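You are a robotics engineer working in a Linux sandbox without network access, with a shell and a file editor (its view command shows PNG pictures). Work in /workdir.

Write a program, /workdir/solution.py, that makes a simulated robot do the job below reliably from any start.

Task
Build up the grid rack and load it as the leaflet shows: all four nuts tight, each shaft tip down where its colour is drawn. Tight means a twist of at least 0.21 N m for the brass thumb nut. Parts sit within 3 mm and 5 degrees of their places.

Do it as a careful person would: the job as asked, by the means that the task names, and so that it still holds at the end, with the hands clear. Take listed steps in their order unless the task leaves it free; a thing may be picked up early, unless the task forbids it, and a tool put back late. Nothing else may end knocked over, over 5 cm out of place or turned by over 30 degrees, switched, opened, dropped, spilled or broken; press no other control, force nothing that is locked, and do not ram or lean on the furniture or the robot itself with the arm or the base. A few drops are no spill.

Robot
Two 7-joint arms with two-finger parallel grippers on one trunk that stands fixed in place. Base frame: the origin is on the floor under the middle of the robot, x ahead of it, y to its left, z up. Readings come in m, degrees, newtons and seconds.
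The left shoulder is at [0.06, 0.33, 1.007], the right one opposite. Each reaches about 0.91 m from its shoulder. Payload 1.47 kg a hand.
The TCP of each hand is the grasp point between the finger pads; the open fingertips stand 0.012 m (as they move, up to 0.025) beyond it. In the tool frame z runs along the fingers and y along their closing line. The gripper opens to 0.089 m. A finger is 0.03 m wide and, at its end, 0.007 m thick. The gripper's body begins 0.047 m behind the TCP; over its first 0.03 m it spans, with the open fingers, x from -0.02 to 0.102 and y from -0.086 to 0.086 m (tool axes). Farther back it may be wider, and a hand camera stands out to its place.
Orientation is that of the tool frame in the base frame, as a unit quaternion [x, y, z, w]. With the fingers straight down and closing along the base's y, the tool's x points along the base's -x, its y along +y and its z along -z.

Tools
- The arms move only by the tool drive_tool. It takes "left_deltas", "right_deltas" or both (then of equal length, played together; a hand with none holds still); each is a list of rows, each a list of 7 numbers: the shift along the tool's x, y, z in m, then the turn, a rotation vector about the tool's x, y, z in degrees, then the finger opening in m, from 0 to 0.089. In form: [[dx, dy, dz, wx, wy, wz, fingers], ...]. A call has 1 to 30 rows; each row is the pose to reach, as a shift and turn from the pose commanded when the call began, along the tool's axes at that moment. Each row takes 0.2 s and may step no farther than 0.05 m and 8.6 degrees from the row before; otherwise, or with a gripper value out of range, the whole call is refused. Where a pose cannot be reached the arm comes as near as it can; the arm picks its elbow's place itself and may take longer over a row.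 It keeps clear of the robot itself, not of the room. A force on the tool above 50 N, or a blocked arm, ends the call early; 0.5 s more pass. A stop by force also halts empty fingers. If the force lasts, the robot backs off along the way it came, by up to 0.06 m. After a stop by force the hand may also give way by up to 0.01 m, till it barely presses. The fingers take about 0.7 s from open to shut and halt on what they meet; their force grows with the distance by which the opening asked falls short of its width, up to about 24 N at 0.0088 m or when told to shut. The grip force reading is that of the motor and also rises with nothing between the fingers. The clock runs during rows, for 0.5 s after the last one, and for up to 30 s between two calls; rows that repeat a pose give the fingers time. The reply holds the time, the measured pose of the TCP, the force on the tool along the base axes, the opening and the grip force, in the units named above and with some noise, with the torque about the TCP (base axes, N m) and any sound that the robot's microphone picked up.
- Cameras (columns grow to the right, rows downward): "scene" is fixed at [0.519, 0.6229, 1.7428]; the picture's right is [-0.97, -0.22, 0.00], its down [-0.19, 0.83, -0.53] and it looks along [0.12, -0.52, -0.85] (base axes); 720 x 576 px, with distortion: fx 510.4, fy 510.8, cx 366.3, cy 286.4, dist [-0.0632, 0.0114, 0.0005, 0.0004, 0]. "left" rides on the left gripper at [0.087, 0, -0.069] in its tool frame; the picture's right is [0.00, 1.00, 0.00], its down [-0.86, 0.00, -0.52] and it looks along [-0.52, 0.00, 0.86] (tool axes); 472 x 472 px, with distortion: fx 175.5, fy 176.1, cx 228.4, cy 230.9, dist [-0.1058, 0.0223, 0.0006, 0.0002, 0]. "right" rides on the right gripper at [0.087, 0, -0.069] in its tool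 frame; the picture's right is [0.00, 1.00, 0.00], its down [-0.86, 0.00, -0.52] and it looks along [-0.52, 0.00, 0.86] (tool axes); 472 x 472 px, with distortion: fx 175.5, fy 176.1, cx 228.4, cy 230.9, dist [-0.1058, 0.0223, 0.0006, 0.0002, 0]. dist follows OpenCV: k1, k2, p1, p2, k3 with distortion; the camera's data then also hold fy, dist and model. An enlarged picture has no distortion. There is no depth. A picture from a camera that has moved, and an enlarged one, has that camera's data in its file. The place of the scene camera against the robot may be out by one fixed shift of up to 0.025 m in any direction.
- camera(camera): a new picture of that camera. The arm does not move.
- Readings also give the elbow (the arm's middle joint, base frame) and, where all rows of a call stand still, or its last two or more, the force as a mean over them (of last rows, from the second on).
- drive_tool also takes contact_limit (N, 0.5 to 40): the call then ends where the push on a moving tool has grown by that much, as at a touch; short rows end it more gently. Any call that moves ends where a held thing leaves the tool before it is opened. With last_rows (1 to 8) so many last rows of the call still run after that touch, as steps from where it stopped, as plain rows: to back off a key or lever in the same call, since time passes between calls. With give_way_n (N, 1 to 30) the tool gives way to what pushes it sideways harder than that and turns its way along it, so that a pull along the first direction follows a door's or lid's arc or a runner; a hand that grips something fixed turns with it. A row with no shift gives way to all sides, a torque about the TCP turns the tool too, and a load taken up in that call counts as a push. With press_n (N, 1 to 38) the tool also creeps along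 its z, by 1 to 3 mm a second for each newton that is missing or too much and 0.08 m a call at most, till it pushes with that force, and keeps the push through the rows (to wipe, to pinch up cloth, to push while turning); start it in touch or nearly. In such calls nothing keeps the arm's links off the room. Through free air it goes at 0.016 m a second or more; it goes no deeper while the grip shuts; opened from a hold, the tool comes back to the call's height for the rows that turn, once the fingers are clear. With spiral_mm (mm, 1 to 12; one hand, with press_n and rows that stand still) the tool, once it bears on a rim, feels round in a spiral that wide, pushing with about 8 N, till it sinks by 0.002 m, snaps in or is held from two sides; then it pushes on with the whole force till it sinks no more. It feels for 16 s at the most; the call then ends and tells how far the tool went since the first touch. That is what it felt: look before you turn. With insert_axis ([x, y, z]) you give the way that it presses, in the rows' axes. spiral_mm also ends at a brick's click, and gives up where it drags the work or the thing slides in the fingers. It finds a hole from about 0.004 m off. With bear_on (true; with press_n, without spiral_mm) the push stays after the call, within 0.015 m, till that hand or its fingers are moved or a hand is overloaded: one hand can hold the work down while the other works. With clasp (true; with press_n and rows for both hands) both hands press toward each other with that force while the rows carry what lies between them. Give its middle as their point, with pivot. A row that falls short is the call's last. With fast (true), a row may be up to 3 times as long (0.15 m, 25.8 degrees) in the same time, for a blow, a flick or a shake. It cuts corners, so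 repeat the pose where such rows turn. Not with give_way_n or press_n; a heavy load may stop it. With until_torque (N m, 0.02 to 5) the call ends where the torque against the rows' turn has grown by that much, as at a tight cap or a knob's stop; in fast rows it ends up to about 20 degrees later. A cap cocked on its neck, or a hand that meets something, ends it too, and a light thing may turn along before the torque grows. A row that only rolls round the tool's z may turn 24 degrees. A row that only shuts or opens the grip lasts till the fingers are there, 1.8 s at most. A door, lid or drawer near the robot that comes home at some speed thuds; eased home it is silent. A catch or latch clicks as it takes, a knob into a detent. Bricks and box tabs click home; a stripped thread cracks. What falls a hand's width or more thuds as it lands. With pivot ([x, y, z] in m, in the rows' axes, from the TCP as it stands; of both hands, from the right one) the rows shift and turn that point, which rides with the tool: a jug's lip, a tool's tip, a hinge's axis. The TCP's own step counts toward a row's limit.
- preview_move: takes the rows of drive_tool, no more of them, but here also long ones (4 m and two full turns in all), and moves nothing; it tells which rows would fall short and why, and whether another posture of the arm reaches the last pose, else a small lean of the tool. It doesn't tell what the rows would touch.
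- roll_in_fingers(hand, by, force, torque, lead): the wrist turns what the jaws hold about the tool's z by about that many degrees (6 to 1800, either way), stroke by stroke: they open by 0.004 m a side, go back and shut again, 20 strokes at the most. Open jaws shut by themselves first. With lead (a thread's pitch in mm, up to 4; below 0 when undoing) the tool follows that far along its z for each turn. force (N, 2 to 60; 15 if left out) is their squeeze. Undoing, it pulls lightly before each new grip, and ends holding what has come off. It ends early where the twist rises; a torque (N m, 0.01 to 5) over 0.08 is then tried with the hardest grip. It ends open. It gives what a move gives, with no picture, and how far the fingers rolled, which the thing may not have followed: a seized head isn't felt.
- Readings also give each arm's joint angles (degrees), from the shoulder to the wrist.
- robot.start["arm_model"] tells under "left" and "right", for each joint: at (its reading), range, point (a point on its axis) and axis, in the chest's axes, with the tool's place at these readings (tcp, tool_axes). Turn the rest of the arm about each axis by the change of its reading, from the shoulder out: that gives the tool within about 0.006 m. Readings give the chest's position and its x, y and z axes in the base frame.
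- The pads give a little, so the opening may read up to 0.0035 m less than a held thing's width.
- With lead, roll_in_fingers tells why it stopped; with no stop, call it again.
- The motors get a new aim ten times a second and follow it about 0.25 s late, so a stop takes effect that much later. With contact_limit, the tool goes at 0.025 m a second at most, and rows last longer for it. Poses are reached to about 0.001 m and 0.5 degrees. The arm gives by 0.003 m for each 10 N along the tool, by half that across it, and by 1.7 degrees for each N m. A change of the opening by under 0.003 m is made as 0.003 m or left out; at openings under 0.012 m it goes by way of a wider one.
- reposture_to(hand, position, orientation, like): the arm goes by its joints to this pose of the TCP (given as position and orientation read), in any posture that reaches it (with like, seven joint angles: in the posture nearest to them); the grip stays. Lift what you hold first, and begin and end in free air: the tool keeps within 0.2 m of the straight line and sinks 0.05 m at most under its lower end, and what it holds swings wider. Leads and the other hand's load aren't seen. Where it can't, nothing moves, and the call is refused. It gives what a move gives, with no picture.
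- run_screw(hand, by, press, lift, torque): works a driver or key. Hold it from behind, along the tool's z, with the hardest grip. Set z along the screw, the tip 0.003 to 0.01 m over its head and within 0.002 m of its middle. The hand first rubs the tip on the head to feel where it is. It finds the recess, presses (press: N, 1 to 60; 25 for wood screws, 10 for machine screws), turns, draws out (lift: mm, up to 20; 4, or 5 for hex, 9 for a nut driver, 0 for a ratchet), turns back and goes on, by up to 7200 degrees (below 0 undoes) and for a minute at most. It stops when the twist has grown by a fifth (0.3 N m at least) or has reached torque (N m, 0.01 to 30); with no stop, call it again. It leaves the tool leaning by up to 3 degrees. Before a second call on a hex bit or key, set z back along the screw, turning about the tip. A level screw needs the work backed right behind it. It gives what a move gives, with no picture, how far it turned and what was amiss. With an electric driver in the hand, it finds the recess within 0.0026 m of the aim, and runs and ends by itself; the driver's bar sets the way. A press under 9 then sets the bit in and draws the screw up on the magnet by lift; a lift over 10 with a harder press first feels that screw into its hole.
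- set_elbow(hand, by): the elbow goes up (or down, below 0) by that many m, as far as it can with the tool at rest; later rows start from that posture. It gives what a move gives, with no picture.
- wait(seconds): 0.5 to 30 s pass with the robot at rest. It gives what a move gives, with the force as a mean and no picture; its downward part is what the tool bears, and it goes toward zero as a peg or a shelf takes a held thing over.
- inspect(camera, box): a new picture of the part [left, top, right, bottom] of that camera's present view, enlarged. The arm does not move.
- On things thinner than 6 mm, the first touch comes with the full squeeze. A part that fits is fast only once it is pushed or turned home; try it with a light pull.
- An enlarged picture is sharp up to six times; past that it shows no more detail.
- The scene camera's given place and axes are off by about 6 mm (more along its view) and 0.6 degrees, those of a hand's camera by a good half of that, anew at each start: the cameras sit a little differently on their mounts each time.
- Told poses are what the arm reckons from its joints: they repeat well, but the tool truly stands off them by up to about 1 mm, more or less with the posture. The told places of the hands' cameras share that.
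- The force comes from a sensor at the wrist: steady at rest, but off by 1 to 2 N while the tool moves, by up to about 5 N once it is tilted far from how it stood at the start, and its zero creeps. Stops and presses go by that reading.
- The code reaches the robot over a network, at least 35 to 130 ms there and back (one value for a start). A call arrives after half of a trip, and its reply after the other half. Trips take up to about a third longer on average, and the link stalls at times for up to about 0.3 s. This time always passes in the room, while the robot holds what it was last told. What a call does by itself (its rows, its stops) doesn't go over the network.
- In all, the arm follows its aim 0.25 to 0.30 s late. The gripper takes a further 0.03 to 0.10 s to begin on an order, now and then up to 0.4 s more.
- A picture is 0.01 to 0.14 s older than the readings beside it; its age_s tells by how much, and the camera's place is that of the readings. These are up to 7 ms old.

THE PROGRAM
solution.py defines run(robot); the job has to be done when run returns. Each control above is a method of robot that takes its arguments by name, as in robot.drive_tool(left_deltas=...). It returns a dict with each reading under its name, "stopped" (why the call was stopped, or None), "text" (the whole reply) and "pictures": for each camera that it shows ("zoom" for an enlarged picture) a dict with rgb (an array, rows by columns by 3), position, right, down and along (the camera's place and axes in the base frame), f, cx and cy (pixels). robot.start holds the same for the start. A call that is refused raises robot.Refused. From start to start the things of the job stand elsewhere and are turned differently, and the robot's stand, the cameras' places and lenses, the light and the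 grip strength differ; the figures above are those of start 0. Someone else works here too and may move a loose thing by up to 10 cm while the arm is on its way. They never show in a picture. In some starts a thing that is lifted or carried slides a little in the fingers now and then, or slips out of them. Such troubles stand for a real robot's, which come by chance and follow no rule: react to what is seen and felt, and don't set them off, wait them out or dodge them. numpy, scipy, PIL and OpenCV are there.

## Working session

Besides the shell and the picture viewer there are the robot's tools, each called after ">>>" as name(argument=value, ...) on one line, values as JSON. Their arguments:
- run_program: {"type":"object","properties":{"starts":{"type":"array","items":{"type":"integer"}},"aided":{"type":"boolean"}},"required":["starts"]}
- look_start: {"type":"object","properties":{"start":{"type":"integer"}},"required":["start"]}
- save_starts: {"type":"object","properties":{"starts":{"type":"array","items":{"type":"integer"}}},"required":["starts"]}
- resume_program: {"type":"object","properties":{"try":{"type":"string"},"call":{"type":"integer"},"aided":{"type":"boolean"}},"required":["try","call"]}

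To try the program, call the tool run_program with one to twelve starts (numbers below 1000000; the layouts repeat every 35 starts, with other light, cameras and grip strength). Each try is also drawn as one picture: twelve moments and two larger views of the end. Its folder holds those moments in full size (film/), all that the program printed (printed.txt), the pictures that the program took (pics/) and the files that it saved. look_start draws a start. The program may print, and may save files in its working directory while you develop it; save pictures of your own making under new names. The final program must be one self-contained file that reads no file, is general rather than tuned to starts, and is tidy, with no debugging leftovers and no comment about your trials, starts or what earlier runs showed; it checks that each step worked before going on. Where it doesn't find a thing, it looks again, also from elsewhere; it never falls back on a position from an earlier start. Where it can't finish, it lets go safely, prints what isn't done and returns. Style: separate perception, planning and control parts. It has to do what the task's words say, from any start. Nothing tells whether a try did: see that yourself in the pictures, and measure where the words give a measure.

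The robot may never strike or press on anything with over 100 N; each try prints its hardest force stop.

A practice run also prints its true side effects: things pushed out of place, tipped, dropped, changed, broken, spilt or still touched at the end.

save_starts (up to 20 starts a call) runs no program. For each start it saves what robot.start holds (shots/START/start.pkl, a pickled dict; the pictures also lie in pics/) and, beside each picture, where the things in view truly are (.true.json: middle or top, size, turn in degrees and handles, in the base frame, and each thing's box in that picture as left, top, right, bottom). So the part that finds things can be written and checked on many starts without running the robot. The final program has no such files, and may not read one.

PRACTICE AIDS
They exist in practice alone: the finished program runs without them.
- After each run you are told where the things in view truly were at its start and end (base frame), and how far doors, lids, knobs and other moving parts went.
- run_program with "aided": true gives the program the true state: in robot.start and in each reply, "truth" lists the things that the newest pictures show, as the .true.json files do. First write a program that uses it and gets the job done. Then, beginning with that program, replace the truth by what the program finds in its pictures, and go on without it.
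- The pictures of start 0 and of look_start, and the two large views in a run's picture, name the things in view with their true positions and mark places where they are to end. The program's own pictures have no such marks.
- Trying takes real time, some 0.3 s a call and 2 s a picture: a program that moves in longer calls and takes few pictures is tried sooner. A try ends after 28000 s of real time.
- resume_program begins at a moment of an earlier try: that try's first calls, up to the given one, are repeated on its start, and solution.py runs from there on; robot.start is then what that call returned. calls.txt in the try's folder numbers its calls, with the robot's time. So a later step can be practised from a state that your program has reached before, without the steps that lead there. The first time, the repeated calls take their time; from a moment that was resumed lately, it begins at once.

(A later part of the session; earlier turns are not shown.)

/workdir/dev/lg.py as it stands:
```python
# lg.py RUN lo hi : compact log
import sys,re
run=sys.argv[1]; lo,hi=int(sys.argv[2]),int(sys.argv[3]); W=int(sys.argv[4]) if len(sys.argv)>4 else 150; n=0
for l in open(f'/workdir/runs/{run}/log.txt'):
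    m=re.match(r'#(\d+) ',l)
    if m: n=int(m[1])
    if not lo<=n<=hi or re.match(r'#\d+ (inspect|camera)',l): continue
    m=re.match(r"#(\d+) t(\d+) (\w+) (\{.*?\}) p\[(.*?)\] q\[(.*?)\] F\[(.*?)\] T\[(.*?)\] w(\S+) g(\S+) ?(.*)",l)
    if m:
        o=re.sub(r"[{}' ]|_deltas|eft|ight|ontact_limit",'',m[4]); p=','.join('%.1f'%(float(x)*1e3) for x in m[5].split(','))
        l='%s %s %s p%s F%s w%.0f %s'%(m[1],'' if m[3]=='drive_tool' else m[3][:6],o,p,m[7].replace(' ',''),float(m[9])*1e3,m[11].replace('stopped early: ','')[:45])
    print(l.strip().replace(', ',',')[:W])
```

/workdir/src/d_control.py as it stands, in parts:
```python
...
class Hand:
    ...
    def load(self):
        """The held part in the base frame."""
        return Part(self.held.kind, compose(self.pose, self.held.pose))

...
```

```bash
cd /workdir; python dev/lg.py 038_start34 1380 1450 170 | tail -22; python dev/lg.py 038_start34 975 1101 150 | grep -v "^[0-9]* *[lr]:[0-9]* p" | cut -c1-170; grep -n "def find_top" -A32 src/b_see.py; sed -n 20,80p src/a_head.py
```

```text
1389  l:1 p728.9,158.0,930.4 F-0.5,0.9,2.1 w43
1390  l:4 p729.0,158.0,930.4 F-0.6,0.6,-2.5 w43
1391  l:4 p728.1,159.5,933.1 F-0.3,0.8,-7.0 w43
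1392  l:4 p728.3,158.7,932.3 F-0.3,0.6,-7.3 w43
1393  l:4 p727.3,159.0,933.4 F-0.1,0.7,-7.1 w43
1394  l:2 p728.0,159.0,931.5 F-0.3,1.2,-6.9 w43
1395  l:1 p727.7,159.1,932.1 F-0.4,0.9,1.8 w56
1396  l:7 p727.6,159.4,978.6 F-0.4,1.0,1.8 w56
1397  l:4 p730.3,159.9,968.7 F-0.2,1.1,1.8 w56
>> find_top [red shaft [730.0,159.7,937.7]] -> [730.6,159.1,938.7] 0.1s
>> find_top [red shaft [729.7,159.4,937.7]] -> [730.6,159.1,938.7] 0.1s
>> arrived  -> True 0.2s
== review []
1400  l:1 p730.3,159.9,968.9 F-0.3,1.2,2.0 w89
1401  l:8 p697.3,105.4,1062.8 F-0.6,0.9,1.7 w89
>> find_top [red shaft [812.6,1.1,937.7]] -> [811.0,2.9,937.7] 0.1s
>> find_top [blue shaft [812.5,80.5,937.7]] -> [813.0,79.0,937.7] 0.1s
>> find_top [blue shaft [812.5,159.8,937.7]] -> [812.8,157.3,937.7] 0.1s
>> find_top [red shaft [730.1,1.0,937.7]] -> [728.8,0.9,937.7] 0.1s
>> find_top [blue shaft [730.0,80.4,937.7]] -> [729.8,79.8,937.7] 0.1s
>> find_top [red shaft [730.0,159.7,937.7]] -> [730.7,159.0,937.7] 0.1s
1409  l:17 p381.3,471.7,1115.6 F-0.2,0.9,1.5 w89
>> find_top [red shaft [811.7,0.7,937.7]] -> [812.3,2.2,938.9] 0.1s
>> arrived  -> True 0.1s
== install [blue shaft [0.0413 0 0.158] method]
>> arrived  -> False 0.0s
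>> arrived  -> False 0.0s
>> handover  -> P([770.5,-118.0,930.7] z[0.259,0.966,-0.0]) 0.1s
>> workable  -> [G(right P([726.1,-196.8,778.1] z[-0.0,-0.0,-1.0]) sp3.5 m3.0) [P([726.1,-196.8,823.1] z[-0.0,-0.0,-1.0]) P([726.1,-196.8,778.1] z[-0.
== pick [blue [710.1,-196.6,780.1] ax[1.0,-0.017,0.0] G(right P([726.1,-196.8,778.1] z[-0.0,-0.0,-1.0]) sp3.5 m3.0)]
979 repost hand:r p670.3,-207.9,1080.5 F0.4,0.3,-0.2 w48
>> refit [blue [710.1,-196.6,780.1] ax[1.0,-0.017,0.0]] -> blue [710.3,-198.1,780.1] ax[1.0,0.013,0.0] 0.1s
984  r:9,c:4.0 p726.0,-197.6,778.5 F-0.2,0.0,-0.3 w48
== pass_shaft [P([10.7,0.0,-9.0] z[0.766,0.0,-0.643])]
== present [Hand function]
>> handover  -> P([769.7,-117.1,930.9] z[0.259,0.966,0.004]) 0.2s
!! present the blue shaft slipped out of the fingers
== install [blue shaft [0.0413 0 0.158] method]
>> arrived  -> False 0.0s
== seek [blue shaft [714.9,-193.1,846.5]]
995 repost hand:r p581.1,-87.4,1080.4 F0.3,-0.3,-0.1 w89
>> measure  -> [[0.8079 blue [711.4,-197.4,779.3] ax[1.0,0.005,-0.003]] [0.8023 blue [711.3,-197.7,779.7] ax[1.0,0.008,-0.006]] [0.5537 blue [857.1,-1
1003 repost hand:r p551.6,-69.9,1080.0 F-0.2,-0.5,0.0 w89
>> measure  -> [[0.8079 blue [710.7,-196.9,780.5] ax[1.0,0.0,-0.005]] [0.8023 blue [710.7,-196.9,780.5] ax[1.0,0.0,-0.005]] [0.5208 blue [855.3,-197.0
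>> examine  -> blue [710.7,-196.9,780.5] ax[1.0,0.0,-0.005] 3.2s
>> arrived  -> False 0.0s
>> handover  -> P([770.2,-117.2,931.1] z[0.259,0.966,-0.0]) 0.0s
>> workable  -> [G(right P([726.7,-196.9,778.4] z[-0.005,-0.0,-1.0]) sp3.7 m3.2) [P([726.7,-196.9,823.4] z[-0.005,-0.0,-1.0]) P([726.7,-196.9,778.4] z
== pick [blue [710.7,-196.9,780.5] ax[1.0,0.0,-0.005] G(right P([726.7,-196.9,778.4] z[-0.005,-0.0,-1.0]) sp3.7 m3.2)]
1008 repost hand:r p667.5,-208.5,1079.9 F-0.2,0.2,-0.4 w48
>> refit [blue [710.7,-196.9,780.5] ax[1.0,0.0,-0.005]] -> blue [711.6,-195.6,780.5] ax[1.0,-0.012,-0.005] 0.0s
1012  r:9,c:4.0 p727.0,-195.3,778.5 F0.0,0.4,-0.4 w48
== pass_shaft [P([10.7,0.0,-9.0] z[0.766,0.0,-0.643])]
== present [Hand function]
>> handover  -> P([771.5,-118.2,930.4] z[0.259,0.966,-0.007]) 0.1s
!! present the blue shaft slipped out of the fingers
== install [blue shaft [0.0413 0 0.158] method]
>> arrived  -> False 0.0s
== seek [blue shaft [750.7,-143.9,892.9]]
1023 repost hand:r p610.9,-46.0,1080.1 F0.0,-0.1,-0.3 w89
>> measure  -> [[0.8475 blue [818.3,-104.1,760.3] ax[0.934,-0.352,0.066]] [0.5593 blue [818.7,-103.4,761.4] ax[0.934,-0.356,0.011]] [0.4859 blue [954.
1031 repost hand:r p648.0,8.8,1079.7 F0.4,-0.2,-0.8 w89
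>> measure  -> [[0.8814 blue [818.1,-103.8,761.0] ax[0.934,-0.351,0.058]] [0.8814 blue [818.1,-103.8,761.0] ax[0.935,-0.351,0.058]] [0.5469 blue [953.
>> examine  -> blue [818.1,-103.8,761.0] ax[0.934,-0.351,0.058] 5.3s
>> arrived  -> False 0.0s
>> workable  -> [None None] 0.0s
== rearrange [blue [818.1,-103.8,761.0] ax[0.934,-0.351,0.058]]
>> workable  -> [G(right P([825.7,-113.0,778.0] z[0.407,0.2,-0.891]) sp4.1 m-2.6) [P([820.9,-126.6,817.8] z[0.407,0.2,-0.891]) P([825.7,-113.0,778.0] 
== pick [blue [818.1,-103.8,761.0] ax[0.934,-0.351,0.058] G(right P([825.7,-113.0,778.0] z[0.407,0.2,-0.891]) sp4.1 m-2.6)]
>> refit [blue [818.1,-103.8,761.0] ax[0.934,-0.351,0.058]] -> blue [818.3,-104.2,761.1] ax[0.938,-0.341,0.058] 0.1s
1038  r:9,c:4.0 p825.7,-112.9,777.7 F0.1,0.2,-0.2 w42
== put_down [Hand P([614.7,17.3,779.1] z[0.0,0.259,-0.966]) 0.042]
1043  r:9,c:3.0 p614.4,17.2,783.3 F0.1,0.1,-9.0 w33 stopped in row 7 (right hand): CONTACT
1044  r:5,c:3.0 p614.3,17.3,783.3 F0.5,0.1,-9.0 w33 stopped in row 2 (right hand): CONTACT
1045  r:5,c:3.0 p613.7,17.2,783.1 F0.2,0.1,-8.9 w33 stopped in row 3 (right hand): CONTACT
== seek [blue shaft [613.5,5.2,765.9]]
1048  r:30,c:12.0 p522.4,-171.8,944.2 F0.0,-0.1,-0.5 w42
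1049  r:30,c:12.0 p429.7,-362.7,1053.5 F0.5,0.1,-0.6 w42
1050  r:20,c:12.0 p377.8,-470.2,1115.8 F0.2,0.2,-0.5 w42
1057 repost hand:l p584.9,173.1,1079.0 F0.3,0.2,2.3 w89
>> measure  -> [[0.7288 blue [619.5,5.5,759.6] ax[0.018,0.996,0.084]] [0.7119 blue [619.5,5.5,759.6] ax[0.018,0.996,0.083]] [0.5311 blue [622.1,149.9,
1065 repost hand:l p585.0,206.4,1078.5 F0.6,0.4,2.0 w89
>> measure  -> [[0.8475 blue [619.7,6.0,758.2] ax[0.02,0.995,0.102]] [0.8475 blue [619.7,6.0,758.2] ax[0.02,0.995,0.102]] [0.5424 blue [622.7,150.1,77
>> examine  -> blue [619.7,6.0,759.1] ax[0.02,0.995,0.102] 7.3s
!! install the blue shaft had to be moved first
== install [blue shaft [0.0413 0 0.158] method]
>> arrived  -> False 0.0s
>> arrived  -> False 0.0s
>> handover  -> P([766.6,-132.5,930.7] z[0.259,0.966,-0.0]) 0.1s
>> workable  -> [G(right P([617.7,20.7,773.5] z[0.176,0.097,-0.98]) sp6.7 m0.6) [P([610.1,21.0,817.2] z[0.176,0.097,-0.98]) P([617.7,20.7,773.5] z[0.1
== pick [blue [619.7,6.0,759.1] ax[0.02,0.995,0.102] G(right P([617.7,20.7,773.5] z[0.176,0.097,-0.98]) sp6.7 m0.6)]
1072 repost hand:r p610.6,19.3,1079.8 F0.1,0.0,-0.5 w48
>> refit [blue [619.7,6.0,759.1] ax[0.02,0.995,0.102]] -> blue [619.1,7.8,759.3] ax[-0.004,0.995,0.102] 0.2s
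1076  r:9,c:4.0 p616.6,22.2,773.1 F0.0,0.2,-0.3 w48
== pass_shaft [P([10.7,0.0,-9.0] z[0.766,0.0,-0.643])]
== present [Hand function]
>> handover  -> P([766.6,-131.5,930.8] z[0.259,0.966,0.001]) 0.1s
>> find_held  -> blue [768.3,-117.4,911.2] ax[0.015,0.069,0.997] 3.8s
>> handover  -> P([765.1,-134.6,933.7] z[0.258,0.963,0.071]) 0.1s
>> find_held  -> blue [768.6,-118.3,914.6] ax[-0.002,-0.009,1.0] 2.2s
>> find_top [blue shaft [768.1,-118.4,1005.1]] -> [767.9,-123.6,1005.9] 0.2s
1088  l:5,c:5.0 p767.7,-123.8,1017.7 F0.5,0.3,2.0 w56
>> find_top [blue shaft [767.9,-123.6,1005.9]] -> [767.9,-123.1,1006.2] 0.1s
1090  l:5,c:5.0 p768.1,-123.3,992.9 F0.4,0.6,1.7 w56
>> find_top [blue shaft [767.9,-123.1,1006.2]] -> [768.3,-123.8,1006.1] 0.1s
1092  l:1,c:5.0 p768.2,-123.2,992.9 F0.6,0.7,1.7 w56
== present [Hand function]
>> find_swung  -> blue [812.7,80.8,992.3] ax[-0.015,-0.004,1.0] 0.1s
>> find_end_on  -> blue [813.1,81.8,987.8] ax[-0.015,-0.004,1.0] 0.1s
== insert_shaft [P([814.1,79.1,1072.7] z[0.713,-0.236,-0.661]) P([814.1,79.1,929.7] z[0.713,-0.236,-0.661])]
324:def find_top(view, kind, guess, within, rise=0.0, plugged=False):
325-    """The middle of an upright part's top face near the guess, or None; plugged if a stud stands out of it."""
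326-    if kind.colour in SHAFTS:
327-        return locate(view.only(kind.colour), CAP_OUTLINE, guess, within, rise)
328-    outline = NUT_OUTLINE if kind == NUT else SPACER_OUTLINE
329-    top = locate(view, outline[:36] if plugged else outline, guess, within, rise)
330-    if top is None or (kind == NUT and view.share_of("brass", placed(upright(top, 0.0), ring(0.0095))) < 0.5):
331-        return None
332-    return top
333-
334-
335-def plate_outline(view, pose):
336-    """The grid plate's edges without those whose wall faces the camera and so shows a second edge."""
337-    toward = (view.pose.p - pose.p) @ pose.R - PLATE_OUTLINE[:, :3]
338-    return PLATE_OUTLINE[(toward * np.cross(PLATE_OUTLINE[:, 3:], UP)).sum(1) < 0.08 * toward[:, 2]]
339-
340-
341-def fit_plate(view, guesses):
342-    """The frame of the grid plate's top face near the first of the guesses that leads to it, or None."""
343-    best, least = None, 0.5
344-    for pose in guesses:
345-        for _ in range(2):
346-            pose, quality = fit([view], plate_outline, pose, (0.015, 0.015, 0.025, 10, 10, 6), 0.008)
347-            if quality > 0.6:
348-                return pose
349-        if quality > least:
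350-            best, least = pose, quality
351-    return best
352-
353-
354-def find_plate(view, rack, centre, half, rises, slopes=((0, 0),)):
355-    """The frame of the grid plate's top face, in planes that slope by these angles about x and y; or None.
356-
from scipy.spatial import cKDTree
from scipy.spatial.transform import Rotation

# ---------------------------------------------------------------------------
# Sizes of the parts. The rack's frame has its origin in the middle of the
# lower plate's top face, x toward the back row and y to the left.
# ---------------------------------------------------------------------------
PLATE_HALF = (0.090, 0.135)
PLATE_THICKNESS = 0.003
PLATE_STAND_HEIGHT = 0.022
CELLS = [(i * 0.0413, j * 0.0792) for i in (1, -1) for j in (-1, 0, 1)]
CORNERS = [(i * 0.074, j * 0.119) for i in (1, -1) for j in (-1, 1)]
SQUARE_HALF = 0.0143
CELL_RADIUS = 0.0223
CORNER_HOLE_RADIUS = 0.0052
NEST_HALF = (0.100, 0.165)
NEST_DEPTH = 0.037
FLANGE_HEIGHT = 0.006
TABLE_DEPTH = 0.040
TABLE_FRONT = -0.22
STUD_RADIUS = 0.004
STUD_TOP_RADIUS = 0.0032
STUD_HEIGHT = 0.126
SPACER_RADIUS = 0.0113
SPACER_MOUTH_RADIUS = 0.0055
SPACER_BORE_RADIUS = 0.0045
SPACER_LENGTH = 0.106
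SPACER_STAND_HEIGHT = 0.006
DECK_HEIGHT = SPACER_LENGTH + PLATE_THICKNESS
NUT_RADIUS = 0.014
NUT_BORE_RADIUS = 0.0049
NUT_DISC = 0.0095
NUT_BOSS_RADIUS = 0.0075
NUT_HEIGHT = 0.015
SHAFT_LENGTH = 0.180
HEAD_RADIUS = 0.022
HEAD_LENGTH = 0.049
BODY_RADIUS = 0.016
# A part's frame has its origin in the middle of its top face and z pointing out of it.
# A round stretch is given by two depths under that face and a radius.
SHAFT_CAP = (0.0, 0.0073, 0.0222)
SHAFT_WAIST = (0.010, 0.025, 0.0196)
SHAFT_BAND = (0.028, 0.039, 0.0222)
SHAFT_BODY = (0.060, 0.095, 0.0158)
SHAFT_NECK = (0.108, 0.129, 0.009)
SHAFT_TIP = (0.154, 0.180, 0.007)
# The leaflet's board leans back; its view from above is drawn to scale.
LEAFLET_SLANT = 60.0
LEAFLET_HALF = (0.152, 0.212)
LEAFLET_MIDDLE_FROM_MAP = (0.087, 0.151)
MAP_HEIGHT = 0.060
MAP_SCALE = 0.277

# The hand, in the tool frame.
FINGER_HALF_WIDTH = 0.015
FINGER_THICKNESS = 0.007
FULL_OPENING = 0.089
CAMERA_IN_TOOL = np.array([0.087, 0.0, -0.069])

SIDES = ("left", "right")
UP = np.array([0.0, 0.0, 1.0])
```

```bash
cd /workdir; grep -h "   T .*shaft.*0\.84[78]" runs/*/log.txt | awk '{$1=$1};1' | sort | uniq | awk '{print $0}' | sed 's/   T //' | awk 'NR%6==0' | head -40; grep -n "PLATE_OUTLINE =" -B22 -A6 src/b_see.py | head -70; cat runs/038_start34/calls.txt | tail -3; ls runs/038_start34/film
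```

```text
T ded shaft [0.676, 0.002, 0.848] yaw 139.0 tilt 0 [0.758, 0.938]
T ded shaft [0.676, 0.162, 0.848] yaw 111.0 tilt 1 [0.758, 0.938]
T ded shaft [0.677, 0.062, 0.848] yaw 104.0 tilt 0 [0.758, 0.938]
T ded shaft [0.677, 0.161, 0.848] yaw 110.0 tilt 1 [0.758, 0.938]
T ded shaft [0.678, -0.046, 0.848] yaw 135.0 tilt 0 [0.758, 0.938]
T ded shaft [0.678, -0.1, 0.848] yaw 133.0 tilt 0 [0.758, 0.938]
T ded shaft [0.678, 0.05, 0.848] yaw 142.0 tilt 0 [0.758, 0.938]
T ded shaft [0.678, 0.083, 0.848] yaw 144.0 tilt 0 [0.758, 0.938]
T ded shaft [0.678, 0.159, 0.848] yaw 110.0 tilt 0 [0.758, 0.938]
T ded shaft [0.679, -0.098, 0.848] yaw 132.0 tilt 0 [0.758, 0.938]
T ded shaft [0.679, 0.033, 0.848] yaw 146.0 tilt 0 [0.758, 0.938]
T ded shaft [0.679, 0.081, 0.848] yaw 104.0 tilt 0 [0.758, 0.938]
T ded shaft [0.679, 0.16, 0.848] yaw 111.0 tilt 0 [0.758, 0.938]
T ded shaft [0.68, 0.031, 0.848] yaw 141.0 tilt 0 [0.758, 0.938]
T ded shaft [0.68, 0.082, 0.848] yaw 146.0 tilt 0 [0.758, 0.938]
T ded shaft [0.68, 0.208, 0.848] yaw 116.0 tilt 0 [0.758, 0.938]
T ded shaft [0.681, -0.1, 0.848] yaw 132.0 tilt 0 [0.758, 0.938]
T ded shaft [0.681, 0.109, 0.848] yaw 107.0 tilt 0 [0.758, 0.938]
T ded shaft [0.682, -0.001, 0.848] yaw 100.0 tilt 0 [0.758, 0.938]
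T ded shaft [0.727, -0.098, 0.848] yaw 94.0 tilt 0 [0.758, 0.938]
T ded shaft [0.728, -0.1, 0.848] yaw 133.0 tilt 0 [0.758, 0.938]
T ded shaft [0.728, 0.161, 0.848] yaw 111.0 tilt 3 [0.757, 0.94]
T ded shaft [0.729, 0.158, 0.848] yaw 113.0 tilt 0 [0.758, 0.938]
T ded shaft [0.73, 0.161, 0.848] yaw 111.0 tilt 0 [0.758, 0.938]
T ded shaft [0.731, 0.081, 0.848] yaw 106.0 tilt 1 [0.758, 0.938]
T ded shaft [0.76, -0.001, 0.848] yaw 98.0 tilt 0 [0.758, 0.938]
T ded shaft [0.76, 0.002, 0.848] yaw 101.0 tilt 0 [0.758, 0.938]
T ded shaft [0.76, 0.077, 0.848] yaw 106.0 tilt 0 [0.758, 0.938]
T ded shaft [0.76, 0.159, 0.848] yaw 153.0 tilt 0 [0.758, 0.938]
T ded shaft [0.761, -0.003, 0.848] yaw 98.0 tilt 0 [0.758, 0.938]
T ded shaft [0.761, 0.029, 0.848] yaw 103.0 tilt 0 [0.758, 0.938]
T ded shaft [0.761, 0.082, 0.848] yaw 107.0 tilt 0 [0.758, 0.938]
T ded shaft [0.761, 0.159, 0.848] yaw 153.0 tilt 0 [0.758, 0.938]
T ded shaft [0.762, -0.003, 0.848] yaw 98.0 tilt 1 [0.758, 0.939]
T ded shaft [0.762, 0.001, 0.848] yaw 102.0 tilt 0 [0.758, 0.938]
T ded shaft [0.762, 0.058, 0.848] yaw 150.0 tilt 0 [0.758, 0.938]
T ded shaft [0.762, 0.081, 0.848] yaw 106.0 tilt 0 [0.758, 0.938]
T ded shaft [0.762, 0.13, 0.848] yaw 109.0 tilt 0 [0.758, 0.938]
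T ded shaft [0.762, 0.16, 0.848] yaw 158.0 tilt 0 [0.758, 0.938]
T ded shaft [0.763, -0.002, 0.848] yaw 101.0 tilt 1 [0.758, 0.939]
90-
91-# An outline is an array of rows: a point of an edge, and the direction along that edge.
92-def ring(radius, centre=(0.0, 0.0), z=0.0, count=36):
93-    turn = np.arange(count) * 2 * np.pi / count
94-    outward = np.column_stack([np.cos(turn), np.sin(turn), np.zeros(count)])
95-    return np.hstack([outward * radius + [*centre, z], np.cross(UP, outward)])
96-
97-
98-def rectangle(half, centre=(0.0, 0.0), counts=(6, 6)):
99-    rows = []
100-    for sign in (-1, 1):
101-        rows += [[x * half[0], sign * half[1], 0, -sign, 0, 0] for x in np.linspace(-0.8, 0.8, counts[0])]
102-        rows += [[sign * half[0], y * half[1], 0, 0, sign, 0] for y in np.linspace(-0.8, 0.8, counts[1])]
103-    return np.array(rows) + [*centre, 0, 0, 0, 0]
104-
105-
106-def hole(outline):
107-    return outline * [1, 1, 1, -1, -1, -1]
108-
109-
110-RACK_OUTLINE = np.vstack([rectangle(PLATE_HALF, counts=(20, 20))]
111-                         + [hole(rectangle([SQUARE_HALF] * 2, cell)) for cell in CELLS])
112:PLATE_OUTLINE = np.vstack([rectangle(PLATE_HALF, counts=(24, 24))] + [hole(ring(CELL_RADIUS, cell)) for cell in CELLS]
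113-                          + [hole(ring(CORNER_HOLE_RADIUS, corner, count=16)) for corner in CORNERS])
114-STUD_OUTLINE = ring(STUD_TOP_RADIUS)
115-BORE_OUTLINE = ring(SPACER_BORE_RADIUS)
116-SPACER_OUTLINE = np.vstack([ring(SPACER_RADIUS - 0.0003), ring(SPACER_MOUTH_RADIUS)])
117-NUT_OUTLINE = np.vstack([ring(NUT_RADIUS - 0.0002), ring(NUT_BORE_RADIUS, count=24)])
118-CAP_OUTLINE = ring(HEAD_RADIUS, z=-0.003, count=60)
1407 2697.7 s inspect
1408 2697.9 s inspect
1409 2702.1 s drive_tool
00_0s.png
01_73s.png
02_129s.png
03_264s.png
04_410s.png
05_700s.png
06_866s.png
07_1190s.png
08_1468s.png
09_2008s.png
10_2344s.png
11_2702s.png
```

```bash
cd /workdir; python - <<'EOF'
import pickle,cv2,numpy as np
def views(run):
    f=open(f'runs/{run}/views.pkl','rb'); o={}
    while 1:
        try: n,d=pickle.load(f)
        except EOFError: return o
        o[n]=d
V=views('038_start34')
ks=[k for k in V if k in(1073,1124,1133,1099,1100,1117,1403)]
print([k for k in V if 1095<k<1140 or k>1398])
ims=[cv2.resize(cv2.imdecode(V[k]['rgb'],1),(472,472)) for k in ks][:6]
while len(ims)<6: ims.append(ims[0]*0)
cv2.imwrite('pics/a.png',np.vstack([np.hstack(ims[:3]),np.hstack(ims[3:6])])[...,::-1]); print(ks)
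EOF
```

```text
[1099, 1100, 1117, 1118, 1124, 1133, 1137, 1139, 1399, 1402, 1403, 1404, 1405, 1406, 1407, 1408]
[1099, 1100, 1117, 1124, 1133, 1403]
```

View /workdir/pics/a.png

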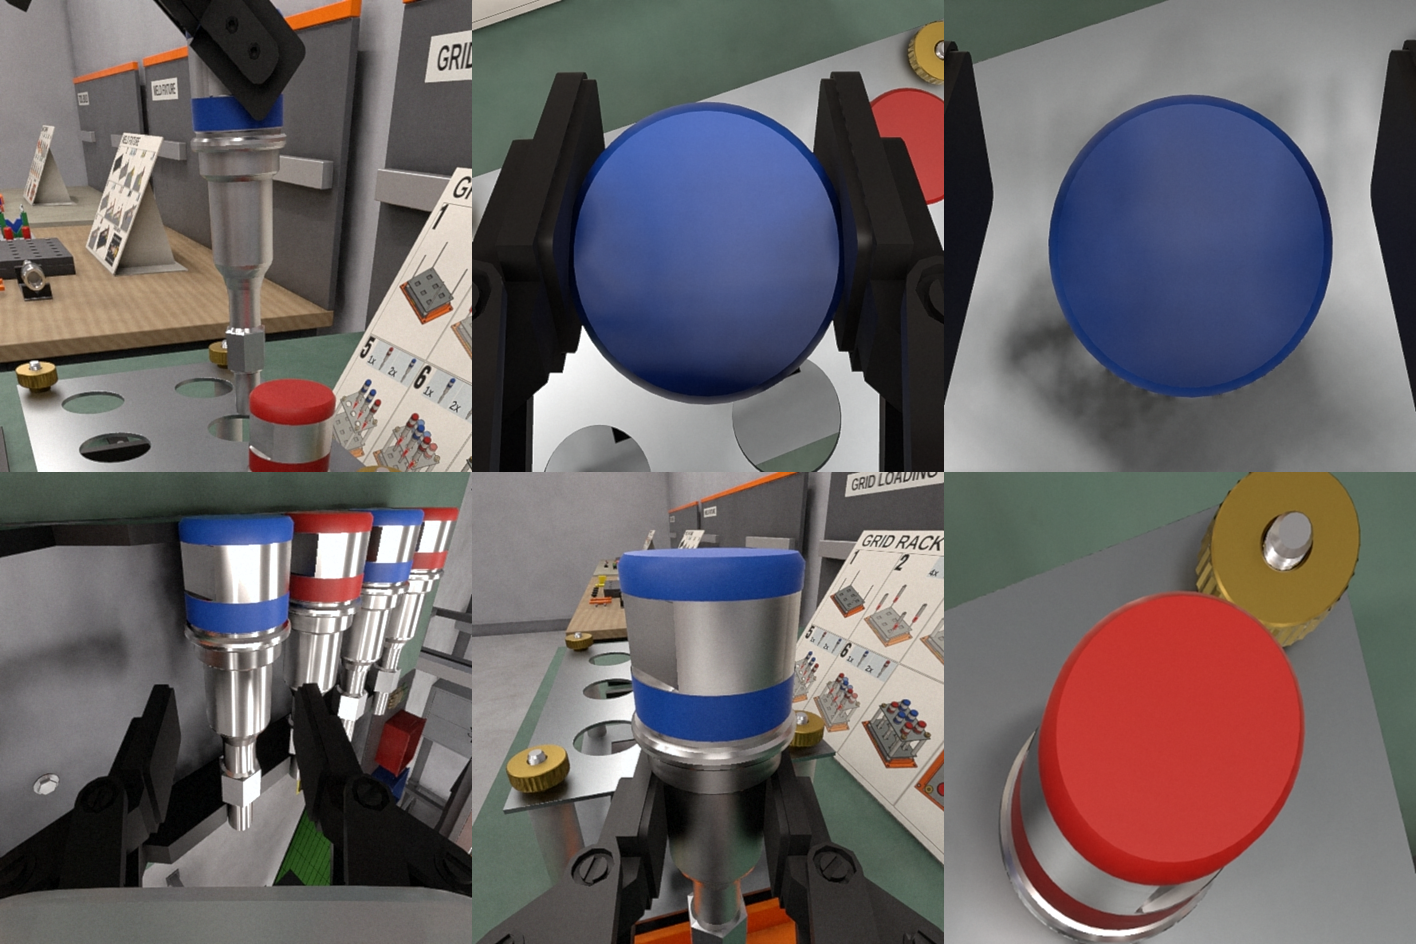

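```bash
cd /workdir; cat > dev/vw.py <<'EOF'
import pickle,cv2,numpy as np
def views(run):
    f=open(f'/workdir/runs/{run}/views.pkl','rb'); o={}
    while 1:
        try: n,d=pickle.load(f)
        except EOFError: return o
        o[n]=d
EOF
python - <<'EOF'
exec(open('/workdir/dev/vw.py').read())
V=views('038_start34')
ims=[cv2.resize(cv2.imdecode(V[k]['rgb'],1),(472,472)) for k in range(1403,1409)]
cv2.imwrite('pics/a.png',np.vstack([np.hstack(ims[:3]),np.hstack(ims[3:6])])[...,::-1])
EOF
grep -n "T .*shaft.*0\.84[78].*tilt [1-9]" runs/*/log.txt | cut -c1-140 | awk 'NR%2==0' | head -40
```

```text
runs/022_start12/log.txt:637:   T ded shaft [0.678, 0.002, 0.848] yaw 100.0 tilt 1 [0.758, 0.939]
runs/022_start6/log.txt:683:   T ded shaft [0.682, -0.001, 0.848] yaw 98.0 tilt 1 [0.758, 0.938]
runs/023_start9/log.txt:1148:   T ded shaft [0.728, 0.084, 0.848] yaw 114.0 tilt 2 [0.757, 0.939]
runs/023_start9/log.txt:1253:   T ded shaft [0.728, 0.084, 0.848] yaw 114.0 tilt 2 [0.757, 0.939]
runs/027_start12/log.txt:1333:   T ded shaft [0.765, 0.162, 0.848] yaw 159.0 tilt 1 [0.758, 0.939]
runs/027_start12/log.txt:1433:   T ded shaft [0.681, 0.003, 0.848] yaw 142.0 tilt 1 [0.758, 0.939]
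runs/027_start12/log.txt:1537:   T ded shaft [0.677, 0.082, 0.848] yaw -104.0 tilt 1 [0.758, 0.939]
runs/027_start15/log.txt:794:   T ded shaft [0.764, 0.131, 0.848] yaw 110.0 tilt 1 [0.758, 0.938]
runs/027_start15/log.txt:1062:   T ded shaft [0.681, 0.13, 0.848] yaw 135.0 tilt 1 [0.758, 0.938]
runs/027_start19/log.txt:887:   T ded shaft [0.762, 0.081, 0.848] yaw 107.0 tilt 1 [0.757, 0.939]
runs/027_start19/log.txt:1057:   T ded shaft [0.679, 0.002, 0.848] yaw 138.0 tilt 1 [0.758, 0.938]
runs/027_start19/log.txt:1148:   T ded shaft [0.676, 0.081, 0.848] yaw 143.0 tilt 1 [0.758, 0.939]
runs/027_start19/log.txt:1255:   T ded shaft [0.676, 0.081, 0.848] yaw 143.0 tilt 1 [0.758, 0.939]
runs/027_start3/log.txt:1066:   T ded shaft [0.681, -0.001, 0.848] yaw 139.0 tilt 1 [0.758, 0.938]
runs/027_start3/log.txt:1152:   T ded shaft [0.677, 0.081, 0.848] yaw 145.0 tilt 1 [0.758, 0.939]
runs/027_start3/log.txt:1225:   T ded shaft [0.68, 0.161, 0.848] yaw 112.0 tilt 1 [0.757, 0.939]
runs/027_start3/log.txt:1247:   T ded shaft [0.68, 0.161, 0.848] yaw 112.0 tilt 1 [0.757, 0.939]
runs/027_start4/log.txt:928:   T ded shaft [0.764, 0.001, 0.848] yaw 101.0 tilt 2 [0.757, 0.939]
runs/027_start4/log.txt:1351:   T ded shaft [0.764, 0.001, 0.848] yaw 101.0 tilt 1 [0.757, 0.939]
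runs/027_start5/log.txt:804:   T ded shaft [0.76, -0.046, 0.848] yaw 97.0 tilt 1 [0.758, 0.938]
runs/027_start5/log.txt:1309:   T ded shaft [0.76, -0.046, 0.848] yaw 97.0 tilt 1 [0.758, 0.938]
runs/029_start106/log.txt:1375:   T ded shaft [0.81, 0.061, 0.848] yaw 108.0 tilt 1 [0.758, 0.939]
runs/029_start106/log.txt:1464:   T ded shaft [0.727, -0.097, 0.848] yaw 94.0 tilt 2 [0.757, 0.939]
runs/029_start106/log.txt:1981:   T ded shaft [0.727, 0.061, 0.848] yaw 0.0 tilt 1 [0.758, 0.939]
runs/029_start106/log.txt:1998:   T ded shaft [0.81, 0.061, 0.848] yaw 108.0 tilt 1 [0.758, 0.939]
runs/029_start106/log.txt:2034:   T ded shaft [0.81, 0.061, 0.848] yaw 108.0 tilt 1 [0.758, 0.939]
runs/029_start106/log.txt:2070:   T ded shaft [0.81, 0.061, 0.848] yaw 108.0 tilt 1 [0.758, 0.939]
runs/029_start106/log.txt:2106:   T ded shaft [0.81, 0.061, 0.848] yaw 108.0 tilt 1 [0.758, 0.939]
runs/029_start109/log.txt:952:   T ded shaft [0.764, 0.0, 0.848] yaw 101.0 tilt 2 [0.757, 0.939]
runs/029_start109/log.txt:994:   T ded shaft [0.763, -0.003, 0.848] yaw 102.0 tilt 1 [0.758, 0.939]
runs/029_start113/log.txt:3394:   T ded shaft [0.682, -0.019, 0.848] yaw 97.0 tilt 1 [0.758, 0.939]
runs/029_start113/log.txt:3743:   T ded shaft [0.762, -0.021, 0.848] yaw -142.0 tilt 1 [0.758, 0.938]
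runs/029_start113/log.txt:3764:   T ded shaft [0.762, -0.021, 0.848] yaw -142.0 tilt 1 [0.758, 0.938]
runs/029_start113/log.txt:3785:   T ded shaft [0.762, -0.021, 0.848] yaw -142.0 tilt 1 [0.758, 0.938]
runs/029_start113/log.txt:3806:   T ded shaft [0.762, -0.021, 0.848] yaw -142.0 tilt 1 [0.758, 0.938]
runs/029_start113/log.txt:3827:   T ded shaft [0.762, -0.021, 0.848] yaw -142.0 tilt 1 [0.758, 0.938]
runs/029_start113/log.txt:3848:   T ded shaft [0.762, -0.021, 0.848] yaw -142.0 tilt 1 [0.758, 0.938]
runs/029_start113/log.txt:3869:   T ded shaft [0.762, -0.021, 0.848] yaw -142.0 tilt 1 [0.758, 0.938]
runs/029_start113/log.txt:3890:   T ded shaft [0.762, -0.021, 0.848] yaw -142.0 tilt 1 [0.758, 0.938]
runs/029_start35/log.txt:950:   T ded shaft [0.76, 0.083, 0.848] yaw 107.0 tilt 1 [0.758, 0.938]
```

View /workdir/pics/a.png

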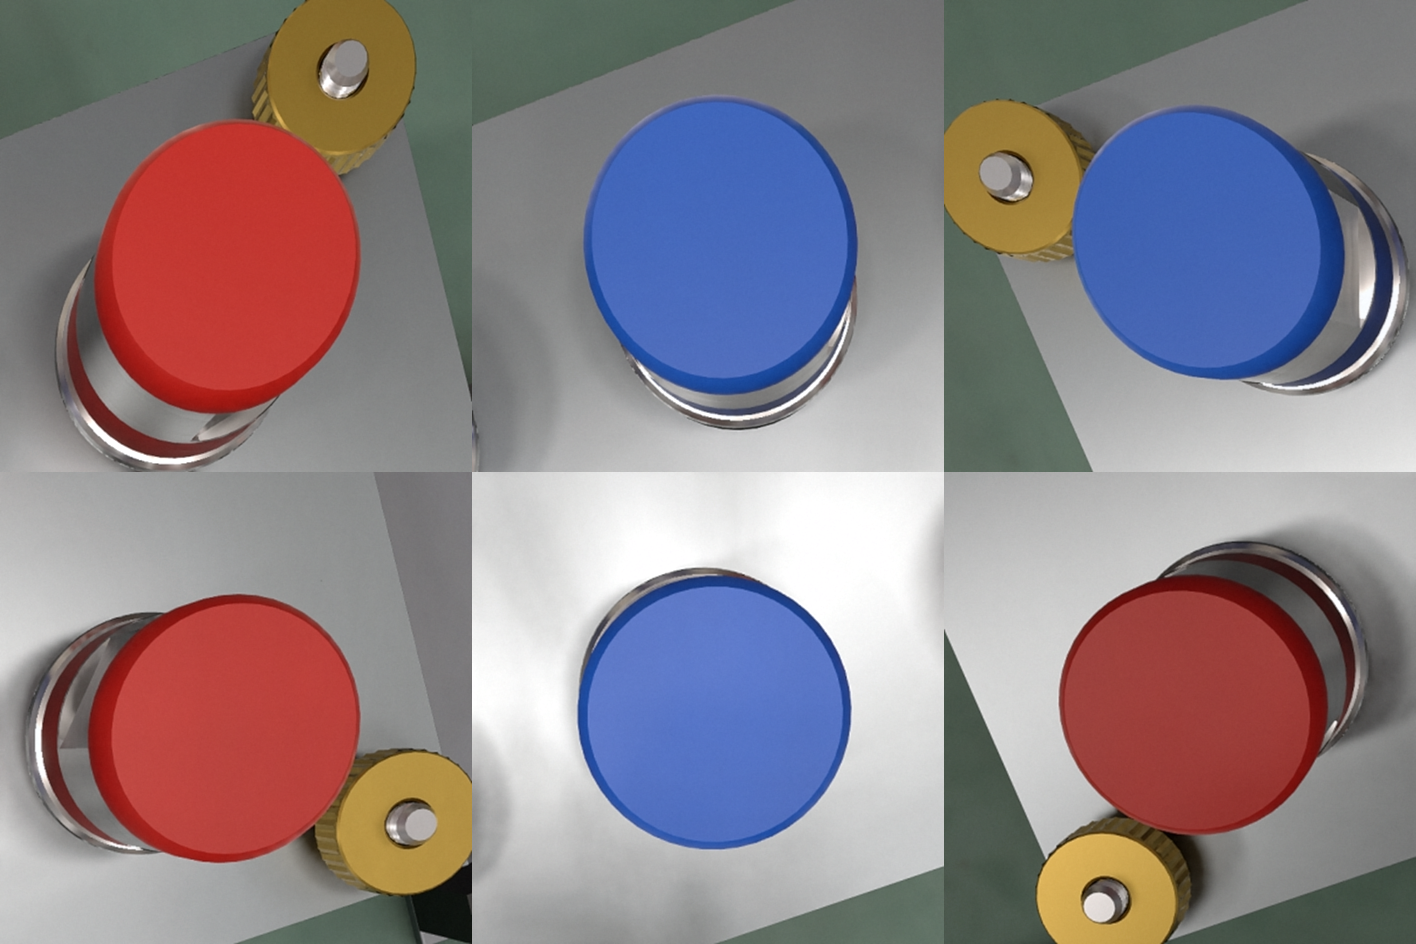

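```bash
cd /workdir; cat > dev/acc.py <<'EOF'
import re,numpy as np
T={23:((.72,.08),(720,80),[761,1,763,79,762,159,679,1,679,80,678,160]),
24:((.77,.03),(771,30),[812,-49,810,29,811,108,727,-48,730,30,727,108]),
25:((.72,.08),(720,81),[762,1,762,80,762,159,679,1,679,81,680,159]),
27:((.72,.08),(719,81),[761,1,762,79,761,159,680,2,680,80,680,159]),
28:((.72,-.02),(721,-20),[762,-99,762,-21,760,60,677,-98,677,-19,679,59]),
29:((.77,-.02),(771,-21),[812,-98,811,-21,812,58,730,-98,730,-20,728,61]),
30:((.72,.08),(720,81),[763,0,762,79,762,160,679,1,679,81,680,160]),
31:((.72,.08),(719,80),[762,1,762,81,762,159,679,0,681,78,678,159]),
32:((.72,.13),(721,129),[762,51,761,129,761,210,680,51,679,131,679,210]),
33:((.77,.03),(771,29),[811,-49,810,29,812,109,729,-49,727,30,728,109]),
34:((.77,.08),(770,79),[811,2,815,79,812,158,728,2,729,80,731,158])}
CELLS=np.array([(i*41.3,j*79.2) for i in(1,-1) for j in(-1,0,1)])
num=lambda s:np.array([float(x) for x in re.findall(r'-?\d+\.?\d*',s)])
R=[]
for s,(c,pl,t) in T.items():
    L=open(f'/workdir/runs/038_start{s}/log.txt').read().split('\n'); t=np.array(t,float).reshape(6,2); nom=np.array(c)*1e3+CELLS
    out={}
    for i,l in enumerate(L):
        if l.startswith('== centre_shaft'):
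            seat=num(l.split('shaft')[2])[:3]; k=np.linalg.norm(nom-seat[:2],axis=1).argmin(); caps=[]
            for m in L[i+1:]:
                if m.startswith('>> arrived') or m.startswith('=='): break
                if m.startswith('>> find_top'): caps.append(num(m.split('->')[1])[:3])
            out[k]=(seat,caps[:-1])
    for k,(seat,caps) in out.items():
        e=t[k]-nom[k]; d=caps[-1][:2]-seat[:2]; R.append([*e,*d,*(caps[0][:2]-seat[:2]),len(caps)])
        print(s,k,'true %5.1f %5.1f |%.1f'%(*e,np.hypot(*e)),' gauge %4.1f %4.1f'%tuple(seat[:2]-nom[k]),' res %4.1f %4.1f'%tuple(e-d),' caps',' '.join('(%.1f %.1f z%.1f)'%(*(c[:2]-seat[:2]),c[2]-938) for c in caps),'  <<<' if np.hypot(*e)>1.9 else '')
R=np.array(R); print(R.mean(0).round(2),R.std(0).round(2),(R[:,:2]-R[:,2:4]).mean(0),(R[:,:2]-R[:,2:4]).std(0))
EOF
python dev/acc.py
```

```text
23 0 true  -0.3   0.2 |0.4  gauge  0.6 -2.1  res  0.0 -0.1  caps (-0.3 0.3 z4.0) 
23 1 true   1.7  -1.0 |2.0  gauge  0.7 -2.0  res -0.1 -0.7  caps (1.2 -1.0 z3.3) (0.6 -1.4 z3.3) (-0.8 1.3 z3.5) (1.8 -0.3 z3.3)   <<<
23 2 true   0.7  -0.2 |0.7  gauge  0.8 -1.8  res  0.1  0.0  caps (0.6 -0.2 z3.4) 
23 3 true   0.3   0.2 |0.4  gauge  0.6 -2.3  res  0.1  0.0  caps (0.2 0.2 z3.8) 
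23 4 true   0.3   0.0 |0.3  gauge  0.7 -2.1  res -0.4  0.4  caps (0.9 -1.9 z3.8) (0.7 -0.4 z3.6) 
23 5 true  -0.7   0.8 |1.1  gauge  0.7 -2.0  res -0.2  0.3  caps (-1.2 -0.5 z3.8) (-2.0 0.1 z3.7) (-0.5 0.5 z3.6) 
24 0 true   0.7   0.2 |0.7  gauge  0.5 -1.7  res -0.5  0.2  caps (1.3 0.4 z0.9) (0.5 -1.6 z1.1) (0.2 -1.2 z0.8) (1.2 0.0 z0.9) 
24 1 true  -1.3  -1.0 |1.6  gauge  0.7 -1.5  res -0.6 -0.5  caps (-0.7 -0.5 z0.6) 
24 2 true  -0.3  -1.2 |1.2  gauge  0.8 -1.4  res  0.0 -0.8  caps (-0.3 -0.4 z0.6) 
24 3 true  -1.7   1.2 |2.1  gauge  0.7 -1.9  res -0.7  0.9  caps (-1.0 0.3 z0.9)   <<<
24 4 true   1.3   0.0 |1.3  gauge  0.9 -1.7  res  0.1  0.1  caps (1.2 -1.9 z0.9) (1.3 0.5 z0.7) (-1.2 -1.0 z1.1) (1.2 -0.1 z0.8) 
24 5 true  -1.7  -1.2 |2.1  gauge  1.1 -1.6  res -0.6 -0.9  caps (-1.1 -0.3 z0.8)   <<<
25 0 true   0.7   0.2 |0.7  gauge -1.0 -1.6  res  0.5  0.1  caps (-0.9 2.5 z0.4) (0.2 0.1 z0.4) 
25 1 true   0.7   0.0 |0.7  gauge -0.8 -1.6  res  0.4  0.0  caps (-1.1 1.4 z0.3) (-1.1 1.8 z-0.1) (0.3 0.0 z0.2) 
25 2 true   0.7  -0.2 |0.7  gauge -0.5 -1.5  res -0.2 -0.1  caps (-1.6 0.5 z0.2) (0.9 -0.1 z0.0) 
25 3 true   0.3   0.2 |0.4  gauge -1.0 -1.5  res -1.3 -0.3  caps (-1.3 1.4 z0.4) (-1.3 0.4 z0.2) (0.7 -0.9 z0.5) (1.6 0.5 z0.3) 
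25 4 true   0.3   1.0 |1.0  gauge -0.8 -1.4  res -0.0  0.5  caps (-1.9 1.6 z0.3) (0.3 0.5 z0.4) 
25 5 true   1.3  -0.2 |1.3  gauge -0.5 -1.4  res  0.2  0.0  caps (1.4 0.8 z0.1) (1.1 -0.2 z0.4) 
27 0 true  -0.3   0.2 |0.4  gauge -0.5  0.1  res -0.1  0.4  caps (-2.2 0.1 z1.2) (-0.2 -0.2 z1.0) 
27 1 true   0.7  -1.0 |1.2  gauge -0.5  0.1  res  0.8  0.1  caps (-2.1 1.3 z0.9) (-0.1 2.0 z0.9) (-0.1 -1.1 z0.9) 
27 2 true  -0.3  -0.2 |0.4  gauge -0.5  0.1  res  0.1  0.0  caps (-1.5 -0.2 z0.9) (-0.4 -0.2 z0.9) 
27 3 true   1.3   1.2 |1.8  gauge -0.3  0.0  res  0.6  0.3  caps (-2.6 0.9 z1.3) (-2.1 -0.1 z1.1) (0.7 0.9 z1.2) 
27 4 true   1.3   0.0 |1.3  gauge -0.4  0.0  res  0.6  0.0  caps (0.7 0.0 z1.0) 
27 5 true   1.3  -0.2 |1.3  gauge -0.4  0.1  res  1.6 -0.6  caps (-0.3 0.4 z0.9) 
28 0 true   0.7   0.2 |0.7  gauge  1.3 -1.5  res  0.4 -0.2  caps (0.3 0.4 z0.8) 
28 1 true   0.7  -1.0 |1.2  gauge  1.4 -1.4  res  0.3 -0.5  caps (0.4 -0.5 z0.8) 
28 2 true  -1.3   0.8 |1.5  gauge  1.5 -1.3  res -0.5  0.5  caps (-0.8 0.3 z0.6) 
28 3 true  -1.7   1.2 |2.1  gauge  1.3 -1.5  res -1.9  0.9  caps (0.2 0.3 z1.0)   <<<
28 4 true  -1.7   1.0 |2.0  gauge  1.4 -1.4  res -1.2  0.9  caps (-0.5 0.1 z0.9)   <<<
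28 5 true   0.3  -0.2 |0.4  gauge  1.5 -1.3  res  0.4  0.4  caps (2.7 -0.2 z0.5) (-0.1 -0.6 z0.4) 
29 0 true   0.7   1.2 |1.4  gauge -0.3 -0.9  res  0.7  0.6  caps (0.0 0.6 z1.0) 
29 1 true  -0.3  -1.0 |1.0  gauge -0.3 -0.8  res  0.2  0.1  caps (0.0 1.2 z1.2) (0.9 1.3 z0.8) (-0.5 -1.1 z0.5) 
29 2 true   0.7  -1.2 |1.4  gauge -0.3 -0.8  res  0.4 -0.3  caps (0.8 1.4 z0.6) (0.3 -0.9 z-0.1) 
29 3 true   1.3   1.2 |1.8  gauge -0.4 -0.8  res  0.7  0.5  caps (0.6 0.7 z1.0) 
29 4 true   1.3   0.0 |1.3  gauge -0.3 -0.7  res  0.2 -0.1  caps (0.9 -1.2 z0.7) (1.3 -1.1 z0.9) (1.9 -0.3 z0.7) (1.1 0.1 z0.7) 
29 5 true  -0.7   1.8 |1.9  gauge -0.3 -0.7  res -0.1  1.0  caps (-0.6 0.8 z-0.1)   <<<
30 0 true   1.7  -0.8 |1.9  gauge -0.7  0.6  res  0.9 -0.5  caps (1.3 0.4 z0.3) (0.8 -0.3 z0.4) 
30 1 true   0.7  -1.0 |1.2  gauge -0.7  0.6  res  0.6 -0.4  caps (-0.7 1.8 z0.2) (0.1 -0.6 z0.6) 
30 2 true   0.7   0.8 |1.1  gauge -0.7  0.7  res  0.2  0.7  caps (-2.3 1.3 z0.5) (0.5 0.1 z0.5) 
30 3 true   0.3   0.2 |0.4  gauge -0.7  0.5  res -0.3  0.2  caps (-2.0 1.5 z0.5) (-1.5 0.6 z0.4) (0.6 0.0 z0.5) 
30 4 true   0.3   1.0 |1.0  gauge -0.7  0.6  res  0.1  0.5  caps (0.2 0.5 z0.5) 
30 5 true   1.3   0.8 |1.5  gauge -0.7  0.6  res  0.9  0.1  caps (0.4 0.7 z0.4) 
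31 0 true   0.7   0.2 |0.7  gauge  0.1  0.9  res  0.1  0.5  caps (0.6 -0.3 z0.8) 
31 1 true   0.7   1.0 |1.2  gauge  0.0  0.9  res  0.7  0.0  caps (0.9 -1.0 z0.5) (0.7 -1.1 z0.5) (0.0 1.0 z0.6) 
31 2 true   0.7  -0.2 |0.7  gauge -0.1  0.9  res  0.1 -0.3  caps (-1.7 0.5 z0.6) (0.6 0.1 z0.6) 
31 3 true   0.3  -0.8 |0.9  gauge  0.2  0.8  res  0.2  0.1  caps (0.1 -0.9 z0.0) 
31 4 true   2.3  -2.0 |3.0  gauge  0.1  0.8  res  2.7 -1.5  caps (-0.4 -0.5 z0.6)   <<<
31 5 true  -0.7  -0.2 |0.7  gauge  0.0  0.9  res  0.2 -0.7  caps (-0.9 0.5 z0.8) 
32 0 true   0.7   0.2 |0.7  gauge  1.5 -1.9  res -0.2 -0.2  caps (3.0 -1.9 z0.7) (0.9 0.4 z0.9) 
32 1 true  -0.3  -1.0 |1.0  gauge  1.6 -1.8  res  0.2 -0.2  caps (-0.5 -0.8 z0.6) 
32 2 true  -0.3   0.8 |0.9  gauge  1.8 -1.8  res -0.2  0.3  caps (2.4 -1.2 z0.9) (-0.1 0.5 z0.9) 
32 3 true   1.3   0.2 |1.3  gauge  1.7 -2.0  res  0.3  0.3  caps (2.0 -2.0 z0.8) (2.5 -2.2 z0.9) (1.0 -0.1 z0.9) 
32 4 true   0.3   1.0 |1.0  gauge  1.8 -1.9  res  0.1  0.2  caps (2.4 -1.0 z1.1) (0.2 0.8 z1.0) 
32 5 true   0.3   0.8 |0.9  gauge  2.0 -1.8  res  0.4  0.5  caps (0.0 -1.5 z1.1) (-0.1 0.3 z1.2) 
33 0 true  -0.3   0.2 |0.4  gauge  0.5 -1.4  res  0.3  0.4  caps (2.8 -1.8 z0.4) (-0.6 -0.2 z0.7) 
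33 1 true  -1.3  -1.0 |1.6  gauge  0.6 -1.4  res -0.7 -0.1  caps (-0.6 -0.9 z0.3) 
33 2 true   0.7  -0.2 |0.7  gauge  0.8 -1.3  res  0.6  0.2  caps (-0.1 -1.8 z-0.1) (0.1 -0.4 z0.4) 
33 3 true   0.3   0.2 |0.4  gauge  0.4 -1.5  res -0.6 -0.4  caps (2.6 -1.9 z1.0) (1.2 -0.6 z0.7) (0.9 0.6 z-0.3) 
33 4 true  -1.7   0.0 |1.7  gauge  0.5 -1.5  res -1.1  0.4  caps (3.0 -1.2 z0.7) (1.6 -0.2 z0.7) (-0.6 -0.4 z0.6) 
33 5 true  -0.7  -0.2 |0.7  gauge  0.6 -1.4  res -0.3 -0.5  caps (-0.4 0.3 z0.7) 
34 0 true  -0.3   1.2 |1.2  gauge  1.3  0.3  res  0.1  0.1  caps (-0.4 1.1 z0.9) 
34 1 true   3.7  -1.0 |3.8  gauge  1.2  0.5  res  3.0 -0.1  caps (0.7 -0.9 z0.5)   <<<
34 2 true   0.7  -1.2 |1.4  gauge  1.2  0.6  res  0.1 -0.3  caps (1.2 0.2 z-0.3) (1.9 -0.7 z0.5) (1.5 -1.0 z-0.3) (0.6 -0.9 z0.3) 
34 3 true  -0.7   1.2 |1.4  gauge  1.4  0.2  res -0.1  0.5  caps (-0.6 0.7 z0.7) 
34 4 true   0.3   0.0 |0.3  gauge  1.3  0.4  res  0.1  0.3  caps (1.9 -0.4 z0.9) (0.2 -0.3 z0.6) 
34 5 true   2.3  -1.2 |2.6  gauge  1.3  0.5  res  1.7 -0.6  caps (1.4 0.2 z0.9) (1.5 -0.2 z0.8) (1.0 -1.1 z0.6) (0.6 -0.6 z0.7)   <<<
[ 0.32  0.03  0.17 -0.01  0.12 -0.02  1.92] [1.04 0.82 0.64 0.54 1.37 1.04 1.  ] [0.1530303  0.03939394] [0.76002785 0.4712584 ]
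```

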